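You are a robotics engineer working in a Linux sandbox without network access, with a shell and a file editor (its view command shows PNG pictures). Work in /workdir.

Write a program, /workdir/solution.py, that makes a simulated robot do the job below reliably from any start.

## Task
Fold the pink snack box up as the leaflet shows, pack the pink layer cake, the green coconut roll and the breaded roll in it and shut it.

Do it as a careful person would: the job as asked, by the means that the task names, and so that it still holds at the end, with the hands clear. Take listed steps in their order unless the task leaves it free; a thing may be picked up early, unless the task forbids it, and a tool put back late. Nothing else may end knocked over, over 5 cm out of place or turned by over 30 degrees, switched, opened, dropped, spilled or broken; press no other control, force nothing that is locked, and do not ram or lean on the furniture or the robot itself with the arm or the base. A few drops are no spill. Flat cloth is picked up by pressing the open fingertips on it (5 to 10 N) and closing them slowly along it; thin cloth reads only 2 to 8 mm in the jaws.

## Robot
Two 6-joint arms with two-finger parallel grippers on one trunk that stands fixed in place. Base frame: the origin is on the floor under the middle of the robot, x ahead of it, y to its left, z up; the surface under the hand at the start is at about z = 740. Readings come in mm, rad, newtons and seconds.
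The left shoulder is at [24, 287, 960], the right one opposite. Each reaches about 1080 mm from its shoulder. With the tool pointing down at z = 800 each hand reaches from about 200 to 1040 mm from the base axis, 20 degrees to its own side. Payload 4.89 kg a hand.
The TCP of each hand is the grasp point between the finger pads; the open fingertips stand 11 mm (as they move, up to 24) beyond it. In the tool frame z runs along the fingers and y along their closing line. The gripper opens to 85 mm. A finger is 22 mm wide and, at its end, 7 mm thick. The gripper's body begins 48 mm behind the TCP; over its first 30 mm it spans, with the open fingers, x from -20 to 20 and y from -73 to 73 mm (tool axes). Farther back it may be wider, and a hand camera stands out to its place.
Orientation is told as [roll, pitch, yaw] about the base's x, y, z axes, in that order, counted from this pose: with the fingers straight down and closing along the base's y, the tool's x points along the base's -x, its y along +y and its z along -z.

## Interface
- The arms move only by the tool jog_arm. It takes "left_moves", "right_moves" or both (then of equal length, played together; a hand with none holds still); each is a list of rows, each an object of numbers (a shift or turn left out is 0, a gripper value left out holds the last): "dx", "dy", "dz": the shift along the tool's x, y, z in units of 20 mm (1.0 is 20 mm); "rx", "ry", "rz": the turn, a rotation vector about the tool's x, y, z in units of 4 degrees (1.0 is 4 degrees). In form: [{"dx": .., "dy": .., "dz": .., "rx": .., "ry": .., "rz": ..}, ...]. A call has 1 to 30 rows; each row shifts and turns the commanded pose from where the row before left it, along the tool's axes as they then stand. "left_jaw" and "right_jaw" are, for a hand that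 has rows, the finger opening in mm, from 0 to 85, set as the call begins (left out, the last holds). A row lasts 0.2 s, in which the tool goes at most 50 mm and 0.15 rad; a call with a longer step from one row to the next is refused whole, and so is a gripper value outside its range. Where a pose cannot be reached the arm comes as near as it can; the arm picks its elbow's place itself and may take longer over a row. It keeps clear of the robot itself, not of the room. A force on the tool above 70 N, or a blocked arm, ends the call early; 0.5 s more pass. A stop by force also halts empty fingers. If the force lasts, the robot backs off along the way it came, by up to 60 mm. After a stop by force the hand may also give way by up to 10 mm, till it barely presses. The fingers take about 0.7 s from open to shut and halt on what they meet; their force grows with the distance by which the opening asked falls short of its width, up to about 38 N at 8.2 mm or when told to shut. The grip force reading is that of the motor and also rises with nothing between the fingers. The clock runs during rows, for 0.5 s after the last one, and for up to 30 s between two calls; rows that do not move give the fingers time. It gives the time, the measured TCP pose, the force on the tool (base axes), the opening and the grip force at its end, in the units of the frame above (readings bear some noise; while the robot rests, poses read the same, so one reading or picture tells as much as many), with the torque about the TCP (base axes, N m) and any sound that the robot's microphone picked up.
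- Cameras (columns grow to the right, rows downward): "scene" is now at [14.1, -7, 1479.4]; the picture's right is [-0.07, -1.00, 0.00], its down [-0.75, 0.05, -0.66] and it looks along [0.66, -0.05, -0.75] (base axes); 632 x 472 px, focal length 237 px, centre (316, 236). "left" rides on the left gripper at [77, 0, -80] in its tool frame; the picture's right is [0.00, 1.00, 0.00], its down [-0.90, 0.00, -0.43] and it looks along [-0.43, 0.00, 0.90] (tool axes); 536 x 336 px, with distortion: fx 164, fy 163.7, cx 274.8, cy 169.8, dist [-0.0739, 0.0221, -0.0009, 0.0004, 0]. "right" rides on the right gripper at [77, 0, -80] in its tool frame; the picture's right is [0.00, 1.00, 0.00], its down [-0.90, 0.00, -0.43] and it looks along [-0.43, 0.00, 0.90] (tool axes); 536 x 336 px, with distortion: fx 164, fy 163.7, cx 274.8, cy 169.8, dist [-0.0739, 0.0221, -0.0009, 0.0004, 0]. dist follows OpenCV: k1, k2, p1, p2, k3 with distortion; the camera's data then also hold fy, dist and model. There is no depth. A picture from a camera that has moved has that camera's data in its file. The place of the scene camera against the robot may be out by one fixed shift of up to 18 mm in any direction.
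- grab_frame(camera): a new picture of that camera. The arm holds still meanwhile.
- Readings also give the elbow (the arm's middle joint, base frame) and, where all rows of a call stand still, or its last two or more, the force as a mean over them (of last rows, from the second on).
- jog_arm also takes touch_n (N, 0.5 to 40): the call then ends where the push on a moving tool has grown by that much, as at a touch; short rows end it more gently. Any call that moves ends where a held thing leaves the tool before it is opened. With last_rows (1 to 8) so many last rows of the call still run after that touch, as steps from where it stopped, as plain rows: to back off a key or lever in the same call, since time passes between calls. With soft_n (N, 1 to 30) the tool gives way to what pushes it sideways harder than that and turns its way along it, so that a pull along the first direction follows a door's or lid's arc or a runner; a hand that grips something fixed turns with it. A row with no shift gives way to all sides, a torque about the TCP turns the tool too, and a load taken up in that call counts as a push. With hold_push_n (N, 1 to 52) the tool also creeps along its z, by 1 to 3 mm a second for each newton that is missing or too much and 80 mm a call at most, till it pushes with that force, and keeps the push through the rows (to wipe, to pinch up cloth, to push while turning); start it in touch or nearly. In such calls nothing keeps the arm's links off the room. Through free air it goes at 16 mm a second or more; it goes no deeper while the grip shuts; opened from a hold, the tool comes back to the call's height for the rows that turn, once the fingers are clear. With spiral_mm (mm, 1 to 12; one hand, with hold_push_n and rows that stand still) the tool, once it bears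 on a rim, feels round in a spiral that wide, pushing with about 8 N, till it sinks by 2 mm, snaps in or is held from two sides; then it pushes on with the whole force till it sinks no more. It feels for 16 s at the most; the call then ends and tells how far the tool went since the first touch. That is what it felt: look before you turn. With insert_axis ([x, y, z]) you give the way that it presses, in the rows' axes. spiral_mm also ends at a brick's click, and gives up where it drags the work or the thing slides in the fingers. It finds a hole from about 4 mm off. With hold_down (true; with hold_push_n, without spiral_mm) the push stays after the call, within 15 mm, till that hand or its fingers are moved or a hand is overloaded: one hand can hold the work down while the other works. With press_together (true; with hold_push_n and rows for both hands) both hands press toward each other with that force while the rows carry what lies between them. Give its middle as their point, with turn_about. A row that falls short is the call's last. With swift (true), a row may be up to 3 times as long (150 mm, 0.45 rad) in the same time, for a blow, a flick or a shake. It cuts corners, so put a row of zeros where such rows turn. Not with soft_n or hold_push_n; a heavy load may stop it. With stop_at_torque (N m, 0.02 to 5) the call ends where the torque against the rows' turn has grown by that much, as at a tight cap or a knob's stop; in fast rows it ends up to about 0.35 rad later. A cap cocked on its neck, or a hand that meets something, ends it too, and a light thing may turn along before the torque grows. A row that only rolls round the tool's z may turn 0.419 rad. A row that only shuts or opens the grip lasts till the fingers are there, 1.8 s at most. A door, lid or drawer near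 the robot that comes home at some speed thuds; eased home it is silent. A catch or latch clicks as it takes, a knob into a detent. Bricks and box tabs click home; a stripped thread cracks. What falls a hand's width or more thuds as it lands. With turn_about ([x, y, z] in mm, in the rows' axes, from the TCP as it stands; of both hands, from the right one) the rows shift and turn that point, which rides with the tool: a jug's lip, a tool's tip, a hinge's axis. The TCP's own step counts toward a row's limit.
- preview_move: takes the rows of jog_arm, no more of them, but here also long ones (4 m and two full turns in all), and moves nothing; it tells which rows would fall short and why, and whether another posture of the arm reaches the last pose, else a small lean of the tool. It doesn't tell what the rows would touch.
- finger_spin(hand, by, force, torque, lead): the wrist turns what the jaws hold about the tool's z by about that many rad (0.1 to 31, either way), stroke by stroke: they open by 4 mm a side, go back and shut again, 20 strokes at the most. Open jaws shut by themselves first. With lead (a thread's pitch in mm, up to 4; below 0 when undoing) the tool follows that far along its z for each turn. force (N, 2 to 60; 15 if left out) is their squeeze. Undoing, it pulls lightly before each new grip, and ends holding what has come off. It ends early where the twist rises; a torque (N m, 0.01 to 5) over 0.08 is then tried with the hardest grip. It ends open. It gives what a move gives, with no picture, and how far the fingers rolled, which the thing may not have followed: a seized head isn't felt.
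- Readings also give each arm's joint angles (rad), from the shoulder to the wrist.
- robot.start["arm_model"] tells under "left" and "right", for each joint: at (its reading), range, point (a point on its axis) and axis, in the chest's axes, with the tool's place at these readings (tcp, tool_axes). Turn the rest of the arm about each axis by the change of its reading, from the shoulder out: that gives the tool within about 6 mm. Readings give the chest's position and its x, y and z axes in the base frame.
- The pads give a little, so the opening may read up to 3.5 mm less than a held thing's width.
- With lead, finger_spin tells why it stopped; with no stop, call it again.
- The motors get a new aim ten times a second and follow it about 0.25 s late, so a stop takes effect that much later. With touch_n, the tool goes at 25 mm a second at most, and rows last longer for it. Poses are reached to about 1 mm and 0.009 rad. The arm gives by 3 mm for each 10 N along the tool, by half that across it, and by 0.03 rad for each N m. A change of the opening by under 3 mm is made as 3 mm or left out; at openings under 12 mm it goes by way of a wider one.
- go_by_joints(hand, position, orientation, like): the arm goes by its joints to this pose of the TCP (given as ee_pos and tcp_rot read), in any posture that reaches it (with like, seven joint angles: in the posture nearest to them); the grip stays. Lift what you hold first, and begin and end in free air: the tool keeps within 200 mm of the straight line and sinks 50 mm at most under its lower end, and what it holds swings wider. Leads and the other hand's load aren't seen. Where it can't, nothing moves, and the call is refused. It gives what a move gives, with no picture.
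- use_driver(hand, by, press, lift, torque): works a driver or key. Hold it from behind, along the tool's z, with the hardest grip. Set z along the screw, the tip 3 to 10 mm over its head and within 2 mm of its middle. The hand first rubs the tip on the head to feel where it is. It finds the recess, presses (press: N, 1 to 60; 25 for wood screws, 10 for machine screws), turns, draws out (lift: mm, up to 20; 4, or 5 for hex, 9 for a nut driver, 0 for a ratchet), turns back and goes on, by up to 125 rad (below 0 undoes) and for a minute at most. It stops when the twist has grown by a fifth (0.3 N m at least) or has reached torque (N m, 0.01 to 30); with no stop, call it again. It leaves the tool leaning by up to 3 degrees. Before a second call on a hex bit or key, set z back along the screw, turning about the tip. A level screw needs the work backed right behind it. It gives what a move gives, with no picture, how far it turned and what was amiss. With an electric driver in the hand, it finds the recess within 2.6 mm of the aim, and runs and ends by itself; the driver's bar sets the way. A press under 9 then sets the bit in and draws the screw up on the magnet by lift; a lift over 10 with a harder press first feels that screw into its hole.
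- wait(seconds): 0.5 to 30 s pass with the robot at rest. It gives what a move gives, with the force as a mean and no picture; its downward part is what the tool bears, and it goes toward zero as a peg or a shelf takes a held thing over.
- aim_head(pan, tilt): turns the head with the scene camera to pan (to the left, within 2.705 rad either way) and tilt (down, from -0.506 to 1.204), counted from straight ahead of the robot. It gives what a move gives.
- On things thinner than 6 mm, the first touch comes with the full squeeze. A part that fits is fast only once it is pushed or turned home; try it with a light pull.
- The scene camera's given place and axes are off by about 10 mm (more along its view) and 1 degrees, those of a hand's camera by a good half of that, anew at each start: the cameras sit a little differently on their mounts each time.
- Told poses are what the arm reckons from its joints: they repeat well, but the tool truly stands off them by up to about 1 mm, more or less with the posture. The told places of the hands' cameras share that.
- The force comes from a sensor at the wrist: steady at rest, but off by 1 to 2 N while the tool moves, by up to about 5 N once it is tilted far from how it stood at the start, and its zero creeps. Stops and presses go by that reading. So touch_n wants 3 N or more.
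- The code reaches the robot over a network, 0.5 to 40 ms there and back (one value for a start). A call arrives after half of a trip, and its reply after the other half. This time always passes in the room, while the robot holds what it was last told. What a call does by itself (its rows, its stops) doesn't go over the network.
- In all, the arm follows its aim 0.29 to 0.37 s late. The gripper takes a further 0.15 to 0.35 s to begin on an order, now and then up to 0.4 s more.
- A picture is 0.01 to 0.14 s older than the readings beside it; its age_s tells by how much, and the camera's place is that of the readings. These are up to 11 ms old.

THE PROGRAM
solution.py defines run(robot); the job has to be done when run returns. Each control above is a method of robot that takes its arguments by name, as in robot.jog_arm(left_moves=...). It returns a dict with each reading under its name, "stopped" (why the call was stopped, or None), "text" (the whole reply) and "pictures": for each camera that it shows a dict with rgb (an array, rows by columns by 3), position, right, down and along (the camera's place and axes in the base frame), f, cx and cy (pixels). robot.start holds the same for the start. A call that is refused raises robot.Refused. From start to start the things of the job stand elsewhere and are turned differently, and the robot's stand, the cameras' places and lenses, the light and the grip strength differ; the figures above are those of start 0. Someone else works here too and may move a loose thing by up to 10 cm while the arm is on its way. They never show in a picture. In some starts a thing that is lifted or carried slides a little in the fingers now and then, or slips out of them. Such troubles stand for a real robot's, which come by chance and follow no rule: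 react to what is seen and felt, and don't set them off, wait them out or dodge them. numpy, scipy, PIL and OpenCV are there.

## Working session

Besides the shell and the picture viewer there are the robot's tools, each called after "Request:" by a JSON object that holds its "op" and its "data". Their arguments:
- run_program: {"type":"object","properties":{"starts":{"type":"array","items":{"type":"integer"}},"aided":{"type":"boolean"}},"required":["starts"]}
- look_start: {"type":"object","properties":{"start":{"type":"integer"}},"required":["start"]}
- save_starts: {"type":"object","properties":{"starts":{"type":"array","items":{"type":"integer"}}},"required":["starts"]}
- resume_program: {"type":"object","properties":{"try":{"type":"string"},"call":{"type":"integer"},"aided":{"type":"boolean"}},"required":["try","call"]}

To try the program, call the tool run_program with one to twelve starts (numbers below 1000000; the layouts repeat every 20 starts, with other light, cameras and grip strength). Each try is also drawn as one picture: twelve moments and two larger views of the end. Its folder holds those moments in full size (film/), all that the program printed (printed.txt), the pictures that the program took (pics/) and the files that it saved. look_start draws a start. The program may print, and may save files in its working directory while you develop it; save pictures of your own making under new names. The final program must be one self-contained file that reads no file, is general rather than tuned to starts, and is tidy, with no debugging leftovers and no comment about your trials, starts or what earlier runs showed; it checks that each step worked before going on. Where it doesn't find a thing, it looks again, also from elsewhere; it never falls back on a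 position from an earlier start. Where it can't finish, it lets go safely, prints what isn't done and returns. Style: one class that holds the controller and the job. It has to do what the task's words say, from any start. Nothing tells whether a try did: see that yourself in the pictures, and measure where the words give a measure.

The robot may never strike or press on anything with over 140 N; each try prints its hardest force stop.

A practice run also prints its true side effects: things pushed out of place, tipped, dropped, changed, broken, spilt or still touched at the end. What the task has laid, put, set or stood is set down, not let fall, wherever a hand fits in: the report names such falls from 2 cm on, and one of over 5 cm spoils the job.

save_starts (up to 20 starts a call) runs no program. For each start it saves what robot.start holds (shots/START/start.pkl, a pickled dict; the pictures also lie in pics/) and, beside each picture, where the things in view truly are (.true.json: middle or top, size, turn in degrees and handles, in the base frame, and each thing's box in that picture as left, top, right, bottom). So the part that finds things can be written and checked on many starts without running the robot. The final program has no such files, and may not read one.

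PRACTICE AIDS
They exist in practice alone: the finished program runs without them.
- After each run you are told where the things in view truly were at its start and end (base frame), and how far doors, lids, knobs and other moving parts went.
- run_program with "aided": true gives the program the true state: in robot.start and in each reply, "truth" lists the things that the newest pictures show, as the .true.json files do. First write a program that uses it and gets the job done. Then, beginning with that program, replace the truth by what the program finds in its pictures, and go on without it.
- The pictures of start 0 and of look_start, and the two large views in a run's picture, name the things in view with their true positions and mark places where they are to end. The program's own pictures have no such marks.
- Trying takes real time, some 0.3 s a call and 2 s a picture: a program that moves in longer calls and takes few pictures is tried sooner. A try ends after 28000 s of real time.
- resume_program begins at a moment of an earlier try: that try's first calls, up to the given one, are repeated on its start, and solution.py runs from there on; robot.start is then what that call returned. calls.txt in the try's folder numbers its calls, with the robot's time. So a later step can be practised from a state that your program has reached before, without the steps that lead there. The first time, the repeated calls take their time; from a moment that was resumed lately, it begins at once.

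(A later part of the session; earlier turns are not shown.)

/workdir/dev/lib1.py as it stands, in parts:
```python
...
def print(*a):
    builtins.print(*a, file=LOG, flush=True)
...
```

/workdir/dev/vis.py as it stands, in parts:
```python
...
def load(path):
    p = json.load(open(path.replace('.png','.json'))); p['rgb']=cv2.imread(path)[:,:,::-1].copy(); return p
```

Request:
{"op": "resume_program", "data": {"try": "043_start0", "call": 206, "aided": true}}

```text
start 0: the program crashed; ended at 579 s after 49 calls; force stops 0; side effects: kue risol broken; breaded roll was let fall 4 cm into its place; picture: runs/048_start0/film.png
truly, at the start (base frame, mm): pink snack box middle [639.0, 79.0, 741.0], turned 4.0 degrees; pink layer cake middle [565.0, -247.0, 754.0], turned -90.0 degrees; pink snack box inside top [639.0, 81.0, 743.0], turned 4.0 degrees; green coconut roll middle [640.0, -241.0, 755.0], turned -86.0 degrees; breaded roll middle [715.0, -236.0, 755.0], turned -82.0 degrees; pink snack box back wall middle [632.0, 171.0, 741.0], turned to -0.0 degrees (shut 90.0, open 0.0); pink snack box left side middle [528.0, 71.0, 741.0], turned to -0.0 degrees (shut 90.0, open 0.0); pink snack box left back ear middle [521.0, 162.0, 741.0], turned to 0.0 degrees (shut 90.0, open 0.0); pink snack box right side middle [751.0, 87.0, 741.0], turned to -0.0 degrees (shut 90.0, open 0.0); pink snack box right back ear middle [744.0, 178.0, 741.0], turned to 0.0 degrees (shut 90.0, open 0.0); pink snack box lid middle [626.0, 257.0, 741.0], turned to -0.0 degrees (shut 90.0, open 0.0); pink snack box front wall middle [646.0, -12.0, 741.0], turned to -0.0 degrees (shut 90.0, open 0.0); pink snack box wall top middle [648.0, -41.0, 741.0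], turned to -0.0 degrees (shut 90.0, open 0.0); pink snack box left lid wing middle [525.0, 252.0, 741.0], turned to 0.0 degrees (shut 90.0, open 0.0); pink snack box right lid wing middle [726.0, 267.0, 741.0], turned to 0.0 degrees (shut 90.0, open 0.0); pink snack box left front ear middle [535.0, -21.0, 741.0], turned to -0.0 degrees (shut 90.0, open 0.0)
truly, at the end (base frame, mm): pink snack box middle [605.0, 71.0, 742.0], turned 1.0 degrees; pink layer cake middle [565.0, -247.0, 754.0], turned -90.0 degrees; pink snack box inside top [604.0, 72.0, 743.0], turned 1.0 degrees; green coconut roll middle [640.0, -242.0, 755.0], turned -86.0 degrees; breaded roll middle [716.0, -235.0, 755.0], turned -77.0 degrees; pink snack box lid flap middle [601.0, 207.0, 906.0], turned to 63.4 degrees (shut 90.0, open 0.0); pink snack box lid middle [601.0, 196.0, 834.0], turned to 20.5 degrees (shut 90.0, open 0.0); pink snack box left lid wing middle [521.0, 178.0, 844.0], turned to 94.7 degrees (shut 90.0, open 0.0); pink snack box right lid wing middle [682.0, 182.0, 844.0], turned to 95.4 degrees (shut 90.0, open 0.0); pink snack box back wall middle [602.0, 155.0, 760.0], turned to 46.2 degrees (shut 90.0, open 0.0); steel cake dish middle [640.0, -241.0, 744.0], turned -86.0 degrees; pink snack box left back ear middle [544.0, 130.0, 767.0], turned to 95.0 degrees (shut 90.0, open 0.0); pink snack box left side middle [518.0, 68.0, 767.0], turned to 89.7 degrees (shut 90.0, open 0.0); pink snack box right side middle [691.0, 73.0, 767.0], turned to 89.4 degrees (shut 90.0, open 0.0); pink snack box wall top middle [606.0, 7.0, 791.0], turned to 90.9 degrees (shut 90.0, open 0.0); pink snack box front wall middle [606.0, 4.0, 767.0], turned to 89.4 degrees (shut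 90.0, open 0.0)
truly, parts that move: pink snack box back wall turns from 90 (shut) to 0 (open) degrees: -0 at the start, -0 to 46.2 on the way, 46.2 at the end; pink snack box left side turns from 90 (shut) to 0 (open) degrees: -0 at the start, -0 to 89.7 on the way, 89.7 at the end; pink snack box left back ear turns from 90 (shut) to 0 (open) degrees: 0 at the start, 0 to 95 on the way, 95 at the end; pink snack box right side turns from 90 (shut) to 0 (open) degrees: -0 at the start, -0 to 89.4 on the way, 89.4 at the end; pink snack box right back ear turns from 90 (shut) to 0 (open) degrees: 0 at the start, 0 to 0 on the way, 0 at the end; pink snack box lid turns from 90 (shut) to 0 (open) degrees: -0 at the start, -0 to 20.5 on the way, 20.5 at the end; pink snack box front wall turns from 90 (shut) to 0 (open) degrees: -0 at the start, -0 to 89.4 on the way, 89.4 at the end; pink snack box wall top turns from 90 (shut) to 0 (open) degrees: -0 at the start, -0 to 90.9 on the way, 90.9 at the end
Traceback (most recent call last):
  File "solution.py", line 437, in run
    b.stand_by('right')
    ~~~~~~~~~~^^^^^^^^^
  File "solution.py", line 158, in stand_by
    self.travel(hand, (0, 300 if hand == "left" else -170, 130), across(hand))
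    ~~~~~~~~~~~^^^^^^^^^^^^^^^^^^^^^^^^^^^^^^^^^^^^^^^^^^^^^^^^^^^^^^^^^^^^^^^
  File "solution.py", line 154, in travel
    self.move(hand, *rise, ((*place[:2], height), axes), point=point, jaw=jaw)
    ~~~~~~~~~^^^^^^^^^^^^^^^^^^^^^^^^^^^^^^^^^^^^^^^^^^^^^^^^^^^^^^^^^^^^^^^^^
  File "solution.py", line 120, in move
    self.jog(**{hand + "_moves": rows[first : first + 30]}, **grip)
    ~~~~~~~~^^^^^^^^^^^^^^^^^^^^^^^^^^^^^^^^^^^^^^^^^^^^^^^^^^^^^^^
  File "solution.py", line 113, in jog
    raise Setback(self.state["stopped"])
<run_path>.Setback: stopped in row 5 (right hand): the held thing left the tool; the commanded pose is now the measured one
```

```bash
cd /workdir; dev/pr; dev/mont
```

```text
/workdir/runs/048_start0
501.0 pink layer cake 34 34.4 0.0 [-0.2 -0.1 0.1]
504.6 pink layer cake 32 32.5 0.0 [-0.1 -0.2 0.1]
508.2 pink layer cake 31 31.6 0.5 [ 0.1 -0.2 0.3]
511.7 pink layer cake 30 29.1 1.4 [ 0.2 -0.1 0.3]
517.1 lifted [565, -247, 769.0] 29.1 1.6 [ 0.3 1. -1. ]
517.1 snap p BW=46 LS=90 RS=89 LBE=95 LID=20 WT=91 LW=95 RW=95 FL=63 (605,71,1)
529.4 green coconut roll 32 31.9 0.0 [ 0.1 -0.1 0.3]
532.9 green coconut roll 30 30.0 0.1 [-0.1 -0.1 0.4]
536.5 green coconut roll 29 29.1 0.9 [0. 0.2 0.4]
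540.1 green coconut roll 28 25.5 3.1 [ 0.1 -0. 0.5]
545.4 lifted [640, -241, 770.0] 25.5 3.0 [-0.3 0.1 -1.3]
545.4 snap g FW=89
558.1 breaded roll 34 34.4 0.1 [-0.3 -0.5 0. ]
561.7 breaded roll 32 32.5 0.1 [-0.3 -0.4 -0.1]
565.2 breaded roll 31 31.9 0.9 [-0.2 -0.4 -0.2]
568.8 breaded roll 30 30.0 1.4 [ 0.2 -0.6 0.1]
574.2 lifted [715, -236, 769.0] 30.0 1.6 [-0.6 -0.3 -1.2]
574.2 snap b 
579.2 TEXT ['stopped in row 5 (right hand): the held thing left the tool; the commanded pose is now the measured one']
```

Request:
{"op": "save_starts", "data": {"starts": [20,21,22,23,24,25,26,27,28,29,30,31,32,33,34,35,36,37,38,39]}}

```text
shots/20: start.pkl, pics/000_scene.true.json, pics/000_right.true.json, pics/000_left.true.json
shots/21: start.pkl, pics/000_scene.true.json, pics/000_right.true.json, pics/000_left.true.json
shots/22: start.pkl, pics/000_scene.true.json, pics/000_right.true.json, pics/000_left.true.json
shots/23: start.pkl, pics/000_scene.true.json, pics/000_right.true.json, pics/000_left.true.json
shots/24: start.pkl, pics/000_scene.true.json, pics/000_right.true.json, pics/000_left.true.json
shots/25: start.pkl, pics/000_scene.true.json, pics/000_right.true.json, pics/000_left.true.json
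shots/26: start.pkl, pics/000_scene.true.json, pics/000_right.true.json, pics/000_left.true.json
shots/27: start.pkl, pics/000_scene.true.json, pics/000_right.true.json, pics/000_left.true.json
shots/28: start.pkl, pics/000_scene.true.json, pics/000_right.true.json, pics/000_left.true.json
shots/29: start.pkl, pics/000_scene.true.json, pics/000_right.true.json, pics/000_left.true.json
shots/30: start.pkl, pics/000_scene.true.json, pics/000_right.true.json, pics/000_left.true.json
shots/31: start.pkl, pics/000_scene.true.json, pics/000_right.true.json, pics/000_left.true.json
shots/32: start.pkl, pics/000_scene.true.json, pics/000_right.true.json, pics/000_left.true.json
shots/33: start.pkl, pics/000_scene.true.json, pics/000_right.true.json, pics/000_left.true.json
shots/34: start.pkl, pics/000_scene.true.json, pics/000_right.true.json, pics/000_left.true.json
shots/35: start.pkl, pics/000_scene.true.json, pics/000_right.true.json, pics/000_left.true.json
shots/36: start.pkl, pics/000_scene.true.json, pics/000_right.true.json, pics/000_left.true.json
shots/37: start.pkl, pics/000_scene.true.json, pics/000_right.true.json, pics/000_left.true.json
shots/38: start.pkl, pics/000_scene.true.json, pics/000_right.true.json, pics/000_left.true.json
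shots/39: start.pkl, pics/000_scene.true.json, pics/000_right.true.json, pics/000_left.true.json
```

```bash
cd /workdir; python3 - <<'EOF'
import json,glob,pickle,cv2,numpy as np
ims=[]
for s in range(20,40):
    st=pickle.load(open(f'shots/{s}/start.pkl','rb'))
    T={}
    for f in glob.glob(f'shots/{s}/**/*.true.json',recursive=True):
        t=json.load(open(f)); t=t['things'] if isinstance(t,dict) else t
        T.update({x['name']:x for x in t})
    g=lambda n: (*map(int,T[n]['centre']),int(T[n]['yaw'])) if n in T else None
    print(s,g('pink snack box'),g('steel cake dish'),g('leaflet'),np.round(st['left_ee_pos']).astype(int),np.round(st['right_ee_pos']).astype(int))
    ims.append(cv2.resize(st['pictures']['left' if s%2 else 'right']['rgb'],(320,200),interpolation=cv2.INTER_AREA))
cv2.imwrite('v/a.png',np.vstack([np.hstack(ims[i:i+5]) for i in range(0,20,5)])[:,:,::-1])
EOF
```

```text
20 (639, 79, 741, 4) (640, -241, 744, -86) None [ 631  204 1068] [ 678 -371  977]
21 (669, 57, 741, 9) (642, -206, 744, -88) None [ 620  210 1057] [ 698 -383  998]
22 (656, 71, 741, -11) (650, -207, 744, -92) None [ 544  138 1051] [ 526 -323  978]
23 (628, 57, 741, 28) (655, -239, 744, -90) None [ 631  176 1052] [ 574 -462  984]
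24 (656, 21, 741, 5) (645, -247, 744, 85) None [ 556   74 1070] [ 582 -383 1079]
25 (655, 16, 741, 29) (637, -251, 744, -94) None [ 552   98 1000] [ 515 -412 1007]
26 (665, 69, 741, 10) (651, -216, 744, -92) None [ 606  208 1033] [ 661 -348 1043]
27 (654, -95, 741, 0) None None [ 560  -18 1025] [ 404 -436 1005]
28 (638, -8, 741, 8) None None [642  84 973] [ 496 -397 1077]
29 (652, 59, 741, 8) None None [ 549  113 1072] [ 637 -492 1062]
30 (673, 30, 741, 5) (660, -223, 744, -96) None [641 221 996] [ 580 -409 1039]
31 (668, 48, 741, -1) None (924, 40, 873, -90) [707 215 990] [ 639 -369 1044]
32 (620, 7, 741, -3) None None [ 593  151 1004] [ 652 -441 1073]
33 (649, 43, 741, 16) None None [ 634  129 1006] [ 689 -368 1056]
34 (707, -29, 741, -7) None None [614 136 997] [ 480 -402 1039]
35 (673, -37, 741, -5) (692, -307, 744, -89) None [ 550  108 1076] [ 612 -490 1042]
36 (618, 28, 741, -20) None None [ 606   93 1024] [ 574 -311 1081]
37 (630, 43, 741, -18) None None [586 157 991] [ 626 -351 1066]
38 (662, 69, 741, 15) (636, -222, 744, -90) None [ 538  159 1028] [ 660 -436 1008]
39 (595, 19, 741, 2) None None [ 543  138 1028] [ 526 -327 1071]
```

View /workdir/v/a.png

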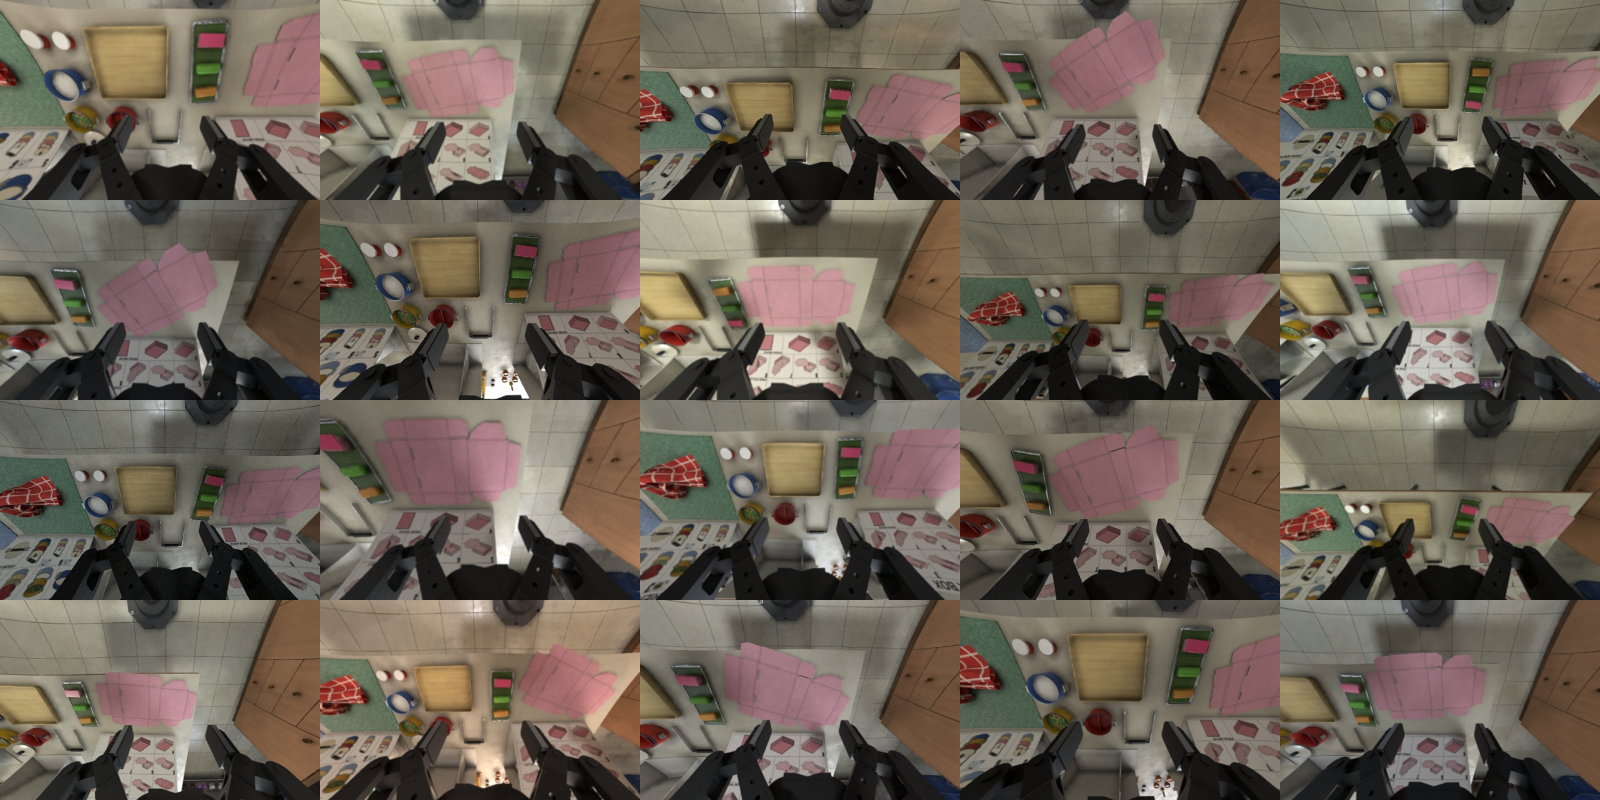

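```bash
cd /workdir; ls; ls dev; cat dev/core.py
```

```text
__pycache__
dev
pics
runs
shots
solution.py
start0
v
aid.py
core.py
lib0.py
lib1.py
mk
mont
pr
run_a.py
steps.py
vis.py
"""Folds the pink snack box, packs the three snacks in it and shuts it.

Lengths are in mm and angles in degrees. The work is planned in the box frame: its origin lies on
the table under the middle of the box's floor, y points to the lid and z up.
"""
import cv2
import numpy as np
from scipy.spatial.transform import Rotation

TABLE_Z = 740.0
UP = np.array([0.0, 0.0, 1.0])
FINGERS_DOWN = np.diag([-1.0, 1.0, -1.0])

# The card: its thickness, the places of its creases and the lengths of its panels.
CARD = 3.0
SIDE_X, WALL_Y, EAR_Y, WING_X = 86.6, 66.6, 63.2, 82.1
WALL, WALL_TOP, INNER_WALL, LID, FLAP = 50.0, 6.8, 48.0, 123.2, 42.5
RIM_Z = WALL + CARD

# Points of the shut fingertips in the tool frame: the middle, the corner on the camera's side
# (heel) and the corner opposite (toe).
TIP = np.array([0.0, 0.0, 24.0])
HEEL = np.array([11.0, 0.0, 24.0])
TOE = np.array([-11.0, 0.0, 24.0])
ARM_STIFFNESS = 2.4  # N/mm
OUTWARD = {"left": 1, "right": -1}


class Setback(Exception):
    """A step did not go as it should."""


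def turn(axis, angle):
    return Rotation.from_euler(axis, angle, degrees=True).as_matrix()


def cos_sin(angle):
    return np.cos(np.radians(angle)), np.sin(np.radians(angle))


def across(hand, lean=0.0):
    """Fingers closing along x, the camera and the lean of the wrist to the hand's own side."""
    return turn("x", -OUTWARD[hand] * lean) @ turn("z", -90 * OUTWARD[hand]) @ FINGERS_DOWN


def along(hand, lean=0.0):
    """Fingers closing along y, the camera to the robot, the wrist leaning to the hand's own side."""
    return turn("x", -OUTWARD[hand] * lean) @ FINGERS_DOWN


def reach(opening):
    """How far the fingertips stand beyond the TCP at this opening."""
    return np.sqrt(57.0**2 - (opening / 2 - 6.0) ** 2) - 32.65


def sweep(first, last, step):
    return np.linspace(first, last, int(np.ceil(abs(last - first) / step)) + 1)


class BoxPacker:
    def __init__(self, robot):
        self.robot = robot
        self.state = robot.start
        self.origin, self.axes = TABLE_Z * UP, np.eye(3)
        self.aims = {}  # commanded poses of the hands that press on something
        self.tare = {"left": np.zeros(3), "right": np.zeros(3)}
        self.clicks = 0

    # ------------------------------------------------------------------ moving

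    def pose(self, hand, point=TIP, commanded=False):
        """Place of a tool point and orientation of the hand, in the box frame."""
        if commanded and hand in self.aims:
            tcp, axes = self.aims[hand]
        else:
            tcp = np.array(self.state[hand + "_ee_pos"], float)
            axes = Rotation.from_euler("xyz", self.state[hand + "_tcp_rot"]).as_matrix() @ FINGERS_DOWN
        return self.axes.T @ (tcp + axes @ point - self.origin), self.axes.T @ axes

    def force(self, hand):
        return self.axes.T @ (np.array(self.state[hand + "_force"]) - self.tare[hand])

    def zero_force(self, hand):
        self.tare[hand] = np.array(self.state[hand + "_force"], float)

    def plan_rows(self, hand, path, point, step):
        """Rows that lead the tool point along the path of places or (place, orientation) pairs."""
        place, axes = self.pose(hand, point, commanded=True)
        rows = []
        for waypoint in path:
            goal, goal_axes = waypoint if len(waypoint) == 2 else (waypoint, axes)
            shift = np.asarray(goal, float) - place
            spin = Rotation.from_matrix(axes.T @ goal_axes).as_rotvec(degrees=True)
            count = max(1, int(np.ceil(max(np.linalg.norm(shift) / step, np.linalg.norm(spin) / 7))))
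            for _ in range(count):
                turned = axes @ Rotation.from_rotvec(spin / count, degrees=True).as_matrix()
                stride = axes.T @ (shift / count + (axes - turned) @ point)
                values = [*(stride / 20), *(spin / count / 4)]
                rows.append(dict(zip(("dx", "dy", "dz", "rx", "ry", "rz"), map(float, values))))
                axes = turned
            place = place + shift
        self.aims[hand] = self.origin + self.axes @ (place - axes @ point), self.axes @ axes
        return rows

    def take_reply(self, reply):
        self.state = reply
        self.clicks += sum(line.count("click") for line in reply["text"].splitlines() if line.startswith("heard"))

    def jog(self, **order):
        self.take_reply(self.robot.jog_arm(**order))
        if self.state["stopped"]:
            self.aims.clear()
            raise Setback(self.state["stopped"])

    def move(self, hand, *path, point=TIP, step=30.0, jaw=None, pressing=False):
        """Moves one hand. A move that ends pressing keeps its commanded pose for the next one."""
        rows = self.plan_rows(hand, path, point, step)
        grip = {} if jaw is None else {hand + "_jaw": float(jaw)}
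        for first in range(0, len(rows), 30):
            self.jog(**{hand + "_moves": rows[first : first + 30]}, **grip)
        if not pressing:
            del self.aims[hand]

    def shift(self, hand, by, **options):
        self.move(hand, self.pose(hand, commanded=True)[0] + by, **options)

    def wait(self, seconds):
        self.take_reply(self.robot.wait(seconds=seconds))

    def bear(self, hand, load, sideways=(0.0, 0.0, 0.0)):
        """Trims a pressing hand till it pushes down with the load and sideways as asked."""
        for _ in range(4):
            error = self.force(hand) + sideways - load * UP
            if np.linalg.norm(error) < 2.5:
                return
            self.shift(hand, np.clip(error / (1.2 * ARM_STIFFNESS), -5, 5), step=3, pressing=True)

    def hold(self, hand, place, lean, load=32.0, point=HEEL):
        """Comes down on a place with shut fingers and holds it against the table."""
        place = np.asarray(place, float)
        self.travel(hand, place + 4 * UP, across(hand, lean), point)
        self.zero_force(hand)
        self.move(hand, place - 0.6 * load / ARM_STIFFNESS * UP, point=point, step=3, pressing=True)
        self.bear(hand, load)

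    def let_go(self, hand):
        self.move(hand, self.pose(hand)[0], self.pose(hand)[0] + 8 * UP, step=4)

    def travel(self, hand, place, axes, point=TIP, jaw=0, height=100.0):
        """Goes up, over and down to a place."""
        here = self.pose(hand, point)[0]
        height = max(height, place[2])
        rise = [(*here[:2], height)] if here[2] < height - 1 else []
        self.move(hand, *rise, ((*place[:2], height), axes), point=point, jaw=jaw)
        self.move(hand, (place, axes), point=point, step=20)

    def stand_by(self, hand):
        self.travel(hand, (0, 300 if hand == "left" else -170, 130), across(hand))

    # ------------------------------------------------------------------ folding

    def slide_blank(self, goal, yaw):
        """Slides the flat blank under both hands to a place and turn given in the base frame."""
        spots = {"left": np.array([30.0, 170.0, CARD]), "right": np.array([0.0, -10.0, CARD])}
        for hand, spot in spots.items():
            self.hold(hand, spot, 0, load=8, point=TIP)
        shift = self.axes.T @ (np.array([*goal, TABLE_Z]) - self.origin)
        spin = yaw - np.degrees(np.arctan2(self.axes[1, 0], self.axes[0, 0]))
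        order = {}
        for hand in spots:
            place, axes = self.pose(hand, commanded=True)
            path = [(shift * t + turn("z", spin * t) @ place, turn("z", spin * t) @ axes) for t in sweep(0, 1, 0.04)]
            order[hand + "_moves"] = self.plan_rows(hand, path, TIP, 45)
        self.jog(**order)
        for hand in spots:
            self.let_go(hand)

    def pry_up(self, hand, holder, crease, out, length, axes, squeeze, angle):
        """Gets a finger's flank under the edge of a flat panel.

        The flank presses on the edge and rises with it, which leaves the edge standing off the
        table; then it takes the edge again from lower down. Returns the tool point that touches
        and the function that gives its place for a fold angle and a distance from the crease.
        """
        crease, out = np.array([*crease, 0.0]), np.array([*out, 0.0])
        point = TOE if axes[:, 0] @ out > 0 else HEEL

        def arc(angle, radius):
            c, s = cos_sin(angle)
            return crease + (radius * c + CARD / 2 * s) * out + (radius * s - CARD / 2 * c + 0.5) * UP

        self.travel(hand, crease + (length + 8) * out + 5 * UP, axes, point)
        self.wait(0.5)
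        self.zero_force(hand)
        self.bear(holder, self.force(holder)[2], 0.4 * squeeze * out)
        radius = length - squeeze / ARM_STIFFNESS
        self.move(hand, arc(0, length + 5) - 2 * UP, arc(0, radius) - 3 * UP, point=point, step=2, pressing=True)
        radius -= np.clip((squeeze - self.force(hand) @ out) / ARM_STIFFNESS, -2, 4)
        self.move(hand, *[arc(a, radius) for a in sweep(0, angle, 2)], point=point, pressing=True)
        self.wait(2)
        clear = arc(0, length + 9) + UP
        self.move(hand, arc(angle, length), (*clear[:2], arc(angle, length)[2]), clear, point=point, step=5)
        return point, arc

    def crease(self, hand, holder, crease, out, length, axes, angle, dwell):
        """Folds a flat panel over to an angle, holds it there and lets it spring back."""
        radius = length - 7.5
        for squeeze in (14, 16, 18, 20):
            point, arc = self.pry_up(hand, holder, crease, out, length, axes, squeeze, 36)
            self.move(hand, *[arc(a, radius) for a in sweep(2, angle, 5)], point=point, step=4, pressing=True)
            self.wait(dwell)
            self.log("creased", hand, point)
            resisted = np.linalg.norm(self.force(hand)) > 1.5
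            self.move(hand, *[arc(a, radius) for a in sweep(angle, 0.58 * angle - 18, 9)], point=point)
            self.log("rest", hand, point)
            if resisted:
                return
        raise Setback("a panel would not come up")

    def fold_ear(self, hand, side, angle):
        """Sweeps an ear on the hand's end of the box round its crease."""
        end = OUTWARD[hand]

        def place(a):
            c, s = cos_sin(a)
            off = CARD / 2 + 10.5 * abs(c) + 11 * abs(s)
            return side * (SIDE_X - 36 * s + off * c), end * (EAR_Y + 36 * c + off * s), 12

        self.travel(hand, place(-30), across(hand))
        self.move(hand, *map(place, sweep(-15, angle, 7)), pressing=True)
        self.wait(5)
        self.move(hand, *map(place, sweep(angle, 0.58 * angle - 14, 9)))
        self.log("earrest", hand)

    def fold_sides(self):
        self.hold("left", (0, 15, CARD), 40)
        for side in (1, -1):
            self.locate()
            self.crease("right", "left", (side * SIDE_X, -12), (side, 0), WALL, along("right"), 153, 8)
            self.travel("right", (side * 60, -120, 100), along("right"))
        self.bear("left", 32)

    def fold_front_ears(self):
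        self.locate()
        for side in (-1, 1):
            self.fold_ear("right", side, 156)
            square_up = ((120, -90), (120, -50), (SIDE_X + 11, -50), (120, -50))
            self.move("right", *[(side * x, y, 30) for x, y in square_up], step=8)
            self.log("square", "right")

    def fold_front_wall(self):
        self.locate()
        length = WALL + WALL_TOP + INNER_WALL
        point, arc = self.pry_up("right", "left", (0, -WALL_Y), (0, -1), length, across("right"), 14, 32)
        rise = [arc(a, length - np.interp(a, [0, 30, 72], [6.5, 8, 14])) for a in sweep(1, 72, 3)]
        self.move("right", *rise, (0, -89, 70), (0, -83, 42), (0, -67, 42), point=TOE, step=5, pressing=True)
        self.wait(3)
        self.log("raised", "right", TOE)

        def place(dip, radius):
            c, s = cos_sin(dip)
            return 0, -63 + radius * c + CARD / 2 * s, 54 - radius * s + CARD / 2 * c

        self.move("right", *[place(dip, 42) for dip in sweep(-95, -40, 6)], point=TOE, step=5, pressing=True)
        self.log("over", "right", TOE)
        for dip in (-20, -4):
            self.move("right", place(dip, 40), point=TOE, step=3, pressing=True)
            self.log("dip%d" % dip, "right", TOE)
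        for dip, radius in ((-3, 42), (5, 41), (15, 41), (30, 43), (50, 48), (62, 50)):
            self.move("right", place(dip, radius), point=HEEL, step=2, pressing=True)
            self.log("dip%d" % dip, "right", HEEL)
        self.bear("left", 40, (0, 8, 0))
        for y, z in ((-46, 8), (-54, 8), (-60, 11), (-65, 19), (-65, 5)):
            self.move("right", (0, y, z), point=HEEL, step=2, pressing=True)
            self.log("in", "right", HEEL)
        self.move("right", (0, -56, 10), (0, -45, 16), point=HEEL, step=3)
        self.bear("left", 32)
        self.hold("right", (0, -63, RIM_Z), 0, load=42, point=TIP)
        self.wait(1)
        self.log("seated", "right")
        self.let_go("right")
        if self.clicks < 2:
            raise Setback("the tabs did not click home")

    def fold_back_ears(self):
        self.let_go("left")
        self.stand_by("left")
        self.hold("right", (0, 0, CARD), 35, load=20)
        self.locate()
        for side in (-1, 1):
            self.fold_ear("left", side, 160)
        self.stand_by("left")
        self.let_go("right")

    def fold_lid_edges(self):
        self.hold("right", (0, 160, CARD), 36)
        self.locate()
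        for side in (-1, 1):
            self.travel("left", (side * 60, 300, 100), along("left"))
            self.crease("left", "right", (side * WING_X, 200), (side, 0), FLAP, along("left"), 160, 6)
            self.travel("left", (side * 60, 300, 100), along("left"))
        self.crease("left", "right", (0, WALL_Y + WALL + LID), (0, 1), FLAP, across("left"), 150, 6)
        self.stand_by("left")
        self.bear("right", 20)
        self.let_go("right")

    def lid_place(self, wall, lid, radius):
        """The place on the lid's outside at this distance from its crease."""
        (c, s), (lid_c, lid_s) = cos_sin(wall), cos_sin(wall + lid)
        y = WALL_Y + WALL * c + radius * lid_c + CARD / 2 * lid_s
        return np.array([0, y, CARD / 2 + WALL * s + radius * lid_s - CARD / 2 * lid_c])

    def hold_rim(self, overhang):
        """Holds the box by the front wall's outer top edge, the fingertip reaching in over it."""
        self.hold("right", (0, -WALL_Y - CARD / 2, RIM_Z), 20, load=22, point=TOE + (overhang, 0, 0))

    def raise_back_wall(self):
        self.locate()
        self.hold_rim(9)

        self.pry_up("left", "right", (0, WALL_Y + WALL), (0, 1), LID + CARD / 2, across("left"), 11, 42)
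        self.log("back", "left", TOE)
        if self.truth['pink snack box lid']['now'] < 8: raise Setback('low')
        flank = 25 * np.array([0, *cos_sin(55)])
        self.move("left", ((0, 262, 15), across("left", 35)), (0, 222, 15), point=TOE, step=8)
        self.log("under", "left", TOE)
        for a in ((0, 22), (0, 32), (10, 35), (20, 35)):
            self.move("left", self.lid_place(*a, LID) - flank, point=TOE, step=6, pressing=True)
            self.log("up", "left", TOE)
        for a in sweep(30, 90, 12):
            self.move("left", self.lid_place(a, 36, 98), point=TOE, step=6, pressing=True)
            self.log("up", "left", TOE)
        self.wait(5)

    def shut_lid(self):
        self.locate()
        self.hold("right", (0, -WALL_Y - CARD / 2, RIM_Z), 35, load=15, point=TOE + (9, 0, 0))
        self.travel("left", self.lid_place(32, 14, 60) + (0, 90, 0), across("left", 35), TOE, height=130)
        swing = ((38, 18, 60), (50, 23, 60), (62, 28, 55), (74, 33, 50), (88, 38, 50), (88, 48, 50), (88, 57, 50))
        self.move("left", *[self.lid_place(*a) for a in swing], point=TOE, step=5, pressing=True)
        self.log("swung", "left", TOE)
        self.move("right", self.pose("right")[0], self.pose("right")[0] + (0, -10, 5), step=4)
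        self.move("right", (0, -105, 58), ((0, -105, 56), across("right")), point=TOE, step=10)
        self.log("free", "left", TOE)
        self.move("left", self.lid_place(88, 72, 28), point=HEEL, step=3, pressing=True)
        self.log("low", "left", HEEL)
        for y in (-80, -70, -62, -53):
            self.move("right", (0, y, 56), point=TOE, step=3, pressing=True)
            self.log("push", "right", TOE)
        self.move("right", (0, -53, 49), point=TOE, step=3, pressing=True)
        for lid in (80, 88, 96):
            self.move("left", self.lid_place(85, lid, 28), point=HEEL, step=2, pressing=True)
            self.log("shut", "left", HEEL)
        self.move("right", (0, -53, 55), (0, -80, 56), point=TOE, step=3)
        self.log("free", "left", HEEL)
        self.bear("left", 25)
        self.log("press", "left", HEEL)
        self.wait(6)
        self.let_go("left")
        self.log("off", "left", HEEL)
        self.stand_by("left")
        for n in range(3):
            self.wait(20)
            self.log("end", "left", HEEL)
```

```bash
cd /workdir; cat dev/aid.py; cat dev/mk; cat dev/pr; cat dev/mont; cat dev/run_a.py; cat dev/vis.py; ls shots/0 shots/0/pics; cat shots/0/pics/*left.json; cat shots/0/pics/*scene.true.json
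```

```text
# ---- development aids
import pickle
np.set_printoptions(precision=1, suppress=True, linewidth=200)
LOG = open('log.txt', 'w'); CALLS = open('all.txt', 'w')
SHORT = {'back wall':'BW','left side':'LS','right side':'RS','left back ear':'LBE','right back ear':'RBE','left front ear':'LFE','right front ear':'RFE','lid':'LID','front wall':'FW','wall top':'WT','inner wall':'IW','left lid wing':'LW','right lid wing':'RW','lid flap':'FL'}
class Dev(BoxPacker):
    def __init__(self, robot):
        super().__init__(robot)
        self.truth = {}; self.told = {}; self.seen = {}; self.calls = 0
        if 'left_ee_pos' not in robot.start: self.wait(0.5)
        self.note(self.state)
    def note(self, r):
        t = r.get('truth') or []
        if isinstance(t, dict): t = t['things']
        self.seen = {x['name']: x for x in t}
        self.truth.update(self.seen)
    def take_reply(self, r):
        super().take_reply(r); self.note(r)
        self.calls += 1
        print(self.calls, '%.1f' % r['time_s'], *['%s %s e%s f%s' % (h[0], self.pose(h)[0], self.pose(h)[0] - self.pose(h, commanded=True)[0], self.force(h)) for h in ('left', 'right')], file=CALLS, flush=True)
        odd = [l for l in r['text'].split('\n') if l and not l.startswith(('time_s', 'left', 'right', 'chest', 'head', 'stops so far'))]
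        if odd: self.say('TEXT', str(odd)[:150])
    def say(self, *a):
        print('%.1f' % self.state['time_s'], *a, file=LOG, flush=True)
    def angles(self):
        out = []
        for n, s in SHORT.items():
            x = self.seen.get('pink snack box ' + n)
            if x and abs(x['now'] - self.told.get(s, 0)) > .6:
                self.told[s] = x['now']; out.append('%s=%.0f' % (s, x['now']))
        b = self.seen.get('pink snack box')
        if b:
            v = '(%d,%d,%d)' % (*b['centre'][:2], b['yaw'])
            if v != self.told.get('box'): out.append(v)
            self.told['box'] = v
        return ' '.join(out)
    def log(self, tag, hand, point=TIP):
        f = lambda v: ','.join('%.0f' % x for x in v)
        self.say(tag, ','.join('%.1f' % x for x in self.pose(hand, point)[0]), 'L', f(self.force('left')), 'R', f(self.force('right')), self.angles(), *(['w', self.state[hand + '_gripper_width']] if self.state[hand + '_gripper_width'] > 1 else []))
    def locate(self):
        b = self.truth['pink snack box']
        self.origin = np.array([*b['centre'][:2], 740.]); self.axes = turn('z', b['yaw'])
        num = den = 0
        for n in ('back wall', 'front wall', 'left side', 'right side', 'lid', 'lid flap', 'wall top', 'inner wall'):
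            x = self.seen.get('pink snack box ' + n)
            for k in ('centre', 'pivot') if x else ():
                v = self.axes.T @ (np.array(x[k]) - self.origin)
                num += v[0] * v[1] * (1 if 'side' in n else -1); den += v[0]**2 + v[1]**2
        self.axes = turn('z', b['yaw'] + np.clip(np.degrees(num / (den + 1e4)), -.5, .5))
    def snap(self, cam, name):
        r = self.robot.grab_frame(camera=cam); self.note(r)
        pickle.dump(r['pictures'][cam], open(name + '.pkl', 'wb'))
        self.say('snap', name, self.angles())
#!/bin/bash
cd /workdir; cat dev/core.py dev/aid.py - > solution.py; python3 -m py_compile solution.py
#!/bin/bash
d=$(ls -d /workdir/runs/* | tail -${1:-1} | head -1); echo $d; cut -c1-${2:-200} $d/log.txt | sed 's/\.0,/,/g; s/  */ /g'
#!/usr/bin/env python3
import sys, glob, pickle, cv2, numpy as np, os
d = sorted(glob.glob('/workdir/runs/*'))[-int(os.environ.get('N', 1))]
fs = [d + '/' + n + '.pkl' for n in sys.argv[1:]] or sorted(glob.glob(d + '/*.pkl'), key=os.path.getmtime)
ims = [cv2.resize(pickle.load(open(f, 'rb'))['rgb'], (536, 336)) for f in fs]
for im, f in zip(ims, fs): cv2.putText(im, os.path.basename(f)[:-4], (5, 15), 0, .5, (255, 255, 0))
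k = 2 if len(ims) <= 4 else 3
while len(ims) % k: ims.append(ims[0] * 0)
cv2.imwrite('/workdir/v/a.png', np.vstack([np.hstack(ims[i:i + k]) for i in range(0, len(ims), k)])[:, :, ::-1])
def run(robot):
    b = Dev(robot); b.locate()
    dx = b.truth['leaflet']['centre'][0] - 924 if 'leaflet' in b.truth else 0
    dy = b.truth['leaflet']['centre'][1] - 40 if 'leaflet' in b.truth else 0
    try:
        b.slide_blank((595 + dx, 70 + dy), 0); b.locate(); b.stand_by('right')
        b.fold_sides(); b.fold_front_ears(); b.fold_front_wall(); b.fold_back_ears(); b.fold_lid_edges()
        b.raise_back_wall()
        b.move("left", *[b.lid_place(*a, 98) for a in ((75, 34), (60, 28), (48, 22), (36, 16))], point=TOE, step=8); b.log("back", "left", TOE)
        b.let_go('right'); b.stand_by('right'); b.say('calls', b.calls)
        b.shut_lid()
        b.let_go('right'); b.stand_by('right'); b.snap('right', 'a'); b.snap('left', 's')
    except Setback as e: b.say('SETBACK', e)
import numpy as np, cv2, pickle, json, glob
def project(pic, P):
    d = np.asarray(P, float) - pic['position']
    z = d @ np.asarray(pic['along']); x = d @ np.asarray(pic['right']) / z; y = d @ np.asarray(pic['down']) / z
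    r2 = x*x+y*y
    if 'dist' in pic:
        k1,k2,p1,p2,k3 = pic['dist']
        g = 1+k1*r2+k2*r2*r2+k3*r2**3
        x, y = x*g+2*p1*x*y+p2*(r2+2*x*x), y*g+p1*(r2+2*y*y)+2*p2*x*y
    uv = np.stack([pic['f']*x+pic['cx'], pic.get('fy',pic['f'])*y+pic['cy']], -1)
    uv[z<=1] = -1e4
    return uv
def load(path):
    p = json.load(open(path.replace('.png','.json'))); p['rgb']=cv2.imread(path)[:,:,::-1].copy(); return p
shots/0:
pics
start.pkl

shots/0/pics:
000_left.json
000_left.png
000_left.true.json
000_right.json
000_right.png
000_right.true.json
000_scene.json
000_scene.png
000_scene.true.json
{"position": [558.0, 124.2, 1090.6], "right": [0.0001, 1.0, 0.0017], "down": [0.9016, -0.0008, 0.4324], "along": [0.4324, 0.0014, -0.9016], "f": 164.0, "cx": 274.8, "cy": 169.8, "fy": 163.7, "dist": [-0.0739, 0.0221, -0.0009, 0.0004, 0], "model": "radial", "age_s": 0.021}{"time_s": 0.0, "things": [{"name": "pink snack box", "centre": [639.0, 79.0, 741.0], "size": [173.0, 133.0, 3.0], "yaw": 4.0, "tilt": 0, "foot_top_z": [740.0, 743.0], "box": [265, 224, 300, 260]}, {"name": "pink layer cake", "centre": [565.0, -247.0, 754.0], "size": [66.0, 32.0, 21.0], "yaw": -90.0, "tilt": 0, "foot_top_z": [744.0, 765.0], "box": [356, 244, 375, 254]}, {"name": "pink snack box inside", "top": [639.0, 81.0, 743.0], "size": [146.0, 96.0], "yaw": 4.0}, {"name": "green coconut roll", "centre": [640.0, -241.0, 755.0], "size": [72.0, 30.0, 22.0], "yaw": -86.0, "tilt": 0, "foot_top_z": [744.0, 766.0], "box": [351, 230, 369, 239]}, {"name": "breaded roll", "centre": [715.0, -236.0, 755.0], "size": [70.0, 32.0, 22.0], "yaw": -82.0, "tilt": 0, "foot_top_z": [744.0, 766.0], "box": [347, 217, 364, 226]}, {"name": "pink snack box back wall", "centre": [632.0, 171.0, 741.0], "moves": "turns", "axis": [1.0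, 0.07, 0.0], "pivot": [634.0, 145.0, 741.0], "now": -0.0, "shut_open": [90.0, 0.0], "box": [252, 227, 265, 261]}, {"name": "pink snack box left side", "centre": [528.0, 71.0, 741.0], "moves": "turns", "axis": [-0.07, 1.0, 0.0], "pivot": [553.0, 73.0, 741.0], "now": -0.0, "shut_open": [90.0, 0.0], "box": [266, 256, 301, 270]}, {"name": "pink snack box left back ear", "centre": [521.0, 162.0, 741.0], "handles": [[530.0, 184.0, 741.0]], "moves": "turns", "axis": [1.0, 0.07, 0.0], "pivot": [523.0, 134.0, 741.0], "now": 0.0, "shut_open": [90.0, 0.0], "box": [250, 260, 266, 271]}, {"name": "pink snack box right side", "centre": [751.0, 87.0, 741.0], "moves": "turns", "axis": [0.07, -1.0, 0.0], "pivot": [726.0, 86.0, 741.0], "now": -0.0, "shut_open": [90.0, 0.0], "box": [266, 216, 296, 226]}, {"name": "pink snack box right back ear", "centre": [744.0, 178.0, 741.0], "handles": [[738.0, 199.0, 741.0]], "moves": "turns", "axis": [1.0, 0.07, 0.0], "pivot": [746.0, 150.0, 741.0], "now": 0.0, "shut_open": [90.0, 0.0], "box": [253, 219, 266, 228]}, {"name": "pink snack box lid", "centre": [626.0, 257.0, 741.0], "moves": "turns", "axis": [1.0, 0.07, 0.0], "pivot": [631.0, 195.0, 741.0], "now": -0.0, "shut_open": [90.0, 0.0], "box": [218, 228, 253, 264]}, {"name": "pink snack box front wall", "centre": [646.0, -12.0, 741.0], "moves": "turns", "axis": [-1.0, -0.07, 0.0], "pivot": [644.0, 13.0, 741.0], "now": -0.0, "shut_open": [90.0, 0.0], "box": [296, 222, 313, 256]}, {"name": "pink snack box wall top", "centre": [648.0, -41.0, 741.0], "moves": "turns", "axis": [-1.0, -0.07, 0.0], "pivot": [648.0, -37.0, 741.0], "now": -0.0, "shut_open": [90.0, 0.0], "box": [308, 223, 315, 254]}, {"name": "pink snack box left lid wing", "centre": [525.0, 252.0, 741.0], "handles": [[509.0, 263.0, 741.0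]], "moves": "turns", "axis": [-0.07, 1.0, 0.0], "pivot": [544.0, 251.0, 741.0], "now": 0.0, "shut_open": [90.0, 0.0], "box": [220, 260, 250, 272]}, {"name": "pink snack box right lid wing", "centre": [726.0, 267.0, 741.0], "handles": [[741.0, 280.0, 741.0]], "moves": "turns", "axis": [0.07, -1.0, 0.0], "pivot": [708.0, 263.0, 741.0], "now": 0.0, "shut_open": [90.0, 0.0], "box": [226, 223, 252, 231]}, {"name": "pink snack box left front ear", "centre": [535.0, -21.0, 741.0], "handles": [[547.0, -43.0, 741.0]], "moves": "turns", "axis": [-1.0, -0.07, 0.0], "pivot": [532.0, 8.0, 741.0], "now": -0.0, "shut_open": [90.0, 0.0], "box": [299, 254, 316, 266]}]}
```

```bash
cd /workdir; python3 -c "
import cv2, numpy as np
a=[cv2.imread('shots/0/pics/000_%s.png'%c) for c in ('left','right')]
im=np.vstack([cv2.resize(x,None,fx=2,fy=2,interpolation=cv2.INTER_CUBIC) for x in a]); cv2.imwrite('v/a.png',im)"; ls runs | tail -8; ls runs/047_start0; tail -5 runs/047_start0/calls.txt; cat runs/047_start0/log.txt | cut -c1-150
```

```text
041_start0
042_start0
043_start0
044_start0
045_start1
046_start1
047_start0
048_start0
a.pkl
all.txt
calls.txt
film
film.png
log.txt
pics
printed.txt
s.pkl
solution.py
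239 613.2 s wait
240 615.1 s jog_arm
241 616.0 s jog_arm
242 616.1 s grab_frame
243 616.1 s grab_frame
513.9 swung -0.4,28.9,81.4 L -1,3,2 R 0,-2,11 BW=91 LS=90 RS=89 LBE=95 LID=52 FW=90 WT=91 LW=95 RW=95 FL=63 (604,71,1)
518.1 free -0.0,29.0,81.1 L 1,2,1 R -2,-0,-1 (605,70,1)
519.4 low 0.2,43.9,63.5 L -1,2,5 R -2,-0,-1 LID=62
522.0 push -0.3,-79.8,56.4 L -0,2,5 R -1,-0,-1 LID=63 (605,69,1)
523.5 push -0.8,-70.1,56.7 L -1,4,7 R -2,-2,-1 LID=59 FL=79
524.8 push -0.5,-62.2,56.1 L -2,5,9 R -2,-2,-1 LID=57 FL=91
526.1 push -0.6,-52.8,56.8 L -2,6,10 R -1,-3,-1 LID=56 FL=104
528.5 shut 0.3,45.1,64.2 L -3,3,13 R -3,-2,4 BW=90 LID=61 FL=106
529.6 shut 0.3,44.6,60.3 L -2,2,11 R -3,-2,4 LID=71 FL=108
530.8 shut 0.4,44.9,58.8 L -1,4,17 R -2,-2,4 BW=88 LID=75 FL=107
534.1 free 0.1,44.1,53.4 L 1,2,4 R -2,1,-1 LID=90 FL=89
538.2 press 0.4,43.8,51.4 L 0,-0,24 R -1,1,-1 LBE=94 LID=95 FL=85
547.5 off -0.8,44.4,59.4 L 0,0,-1 R -2,1,-1 LBE=92 (605,70,1)
572.1 end 0.3,311.2,129.5 L -1,0,0 R -2,1,-1 
592.6 end 0.3,311.2,129.5 L -1,0,0 R -1,1,-2 
613.2 end 0.3,311.2,129.5 L -1,0,0 R -2,1,-1 
616.0 snap a 
616.0 snap s IW=88
```

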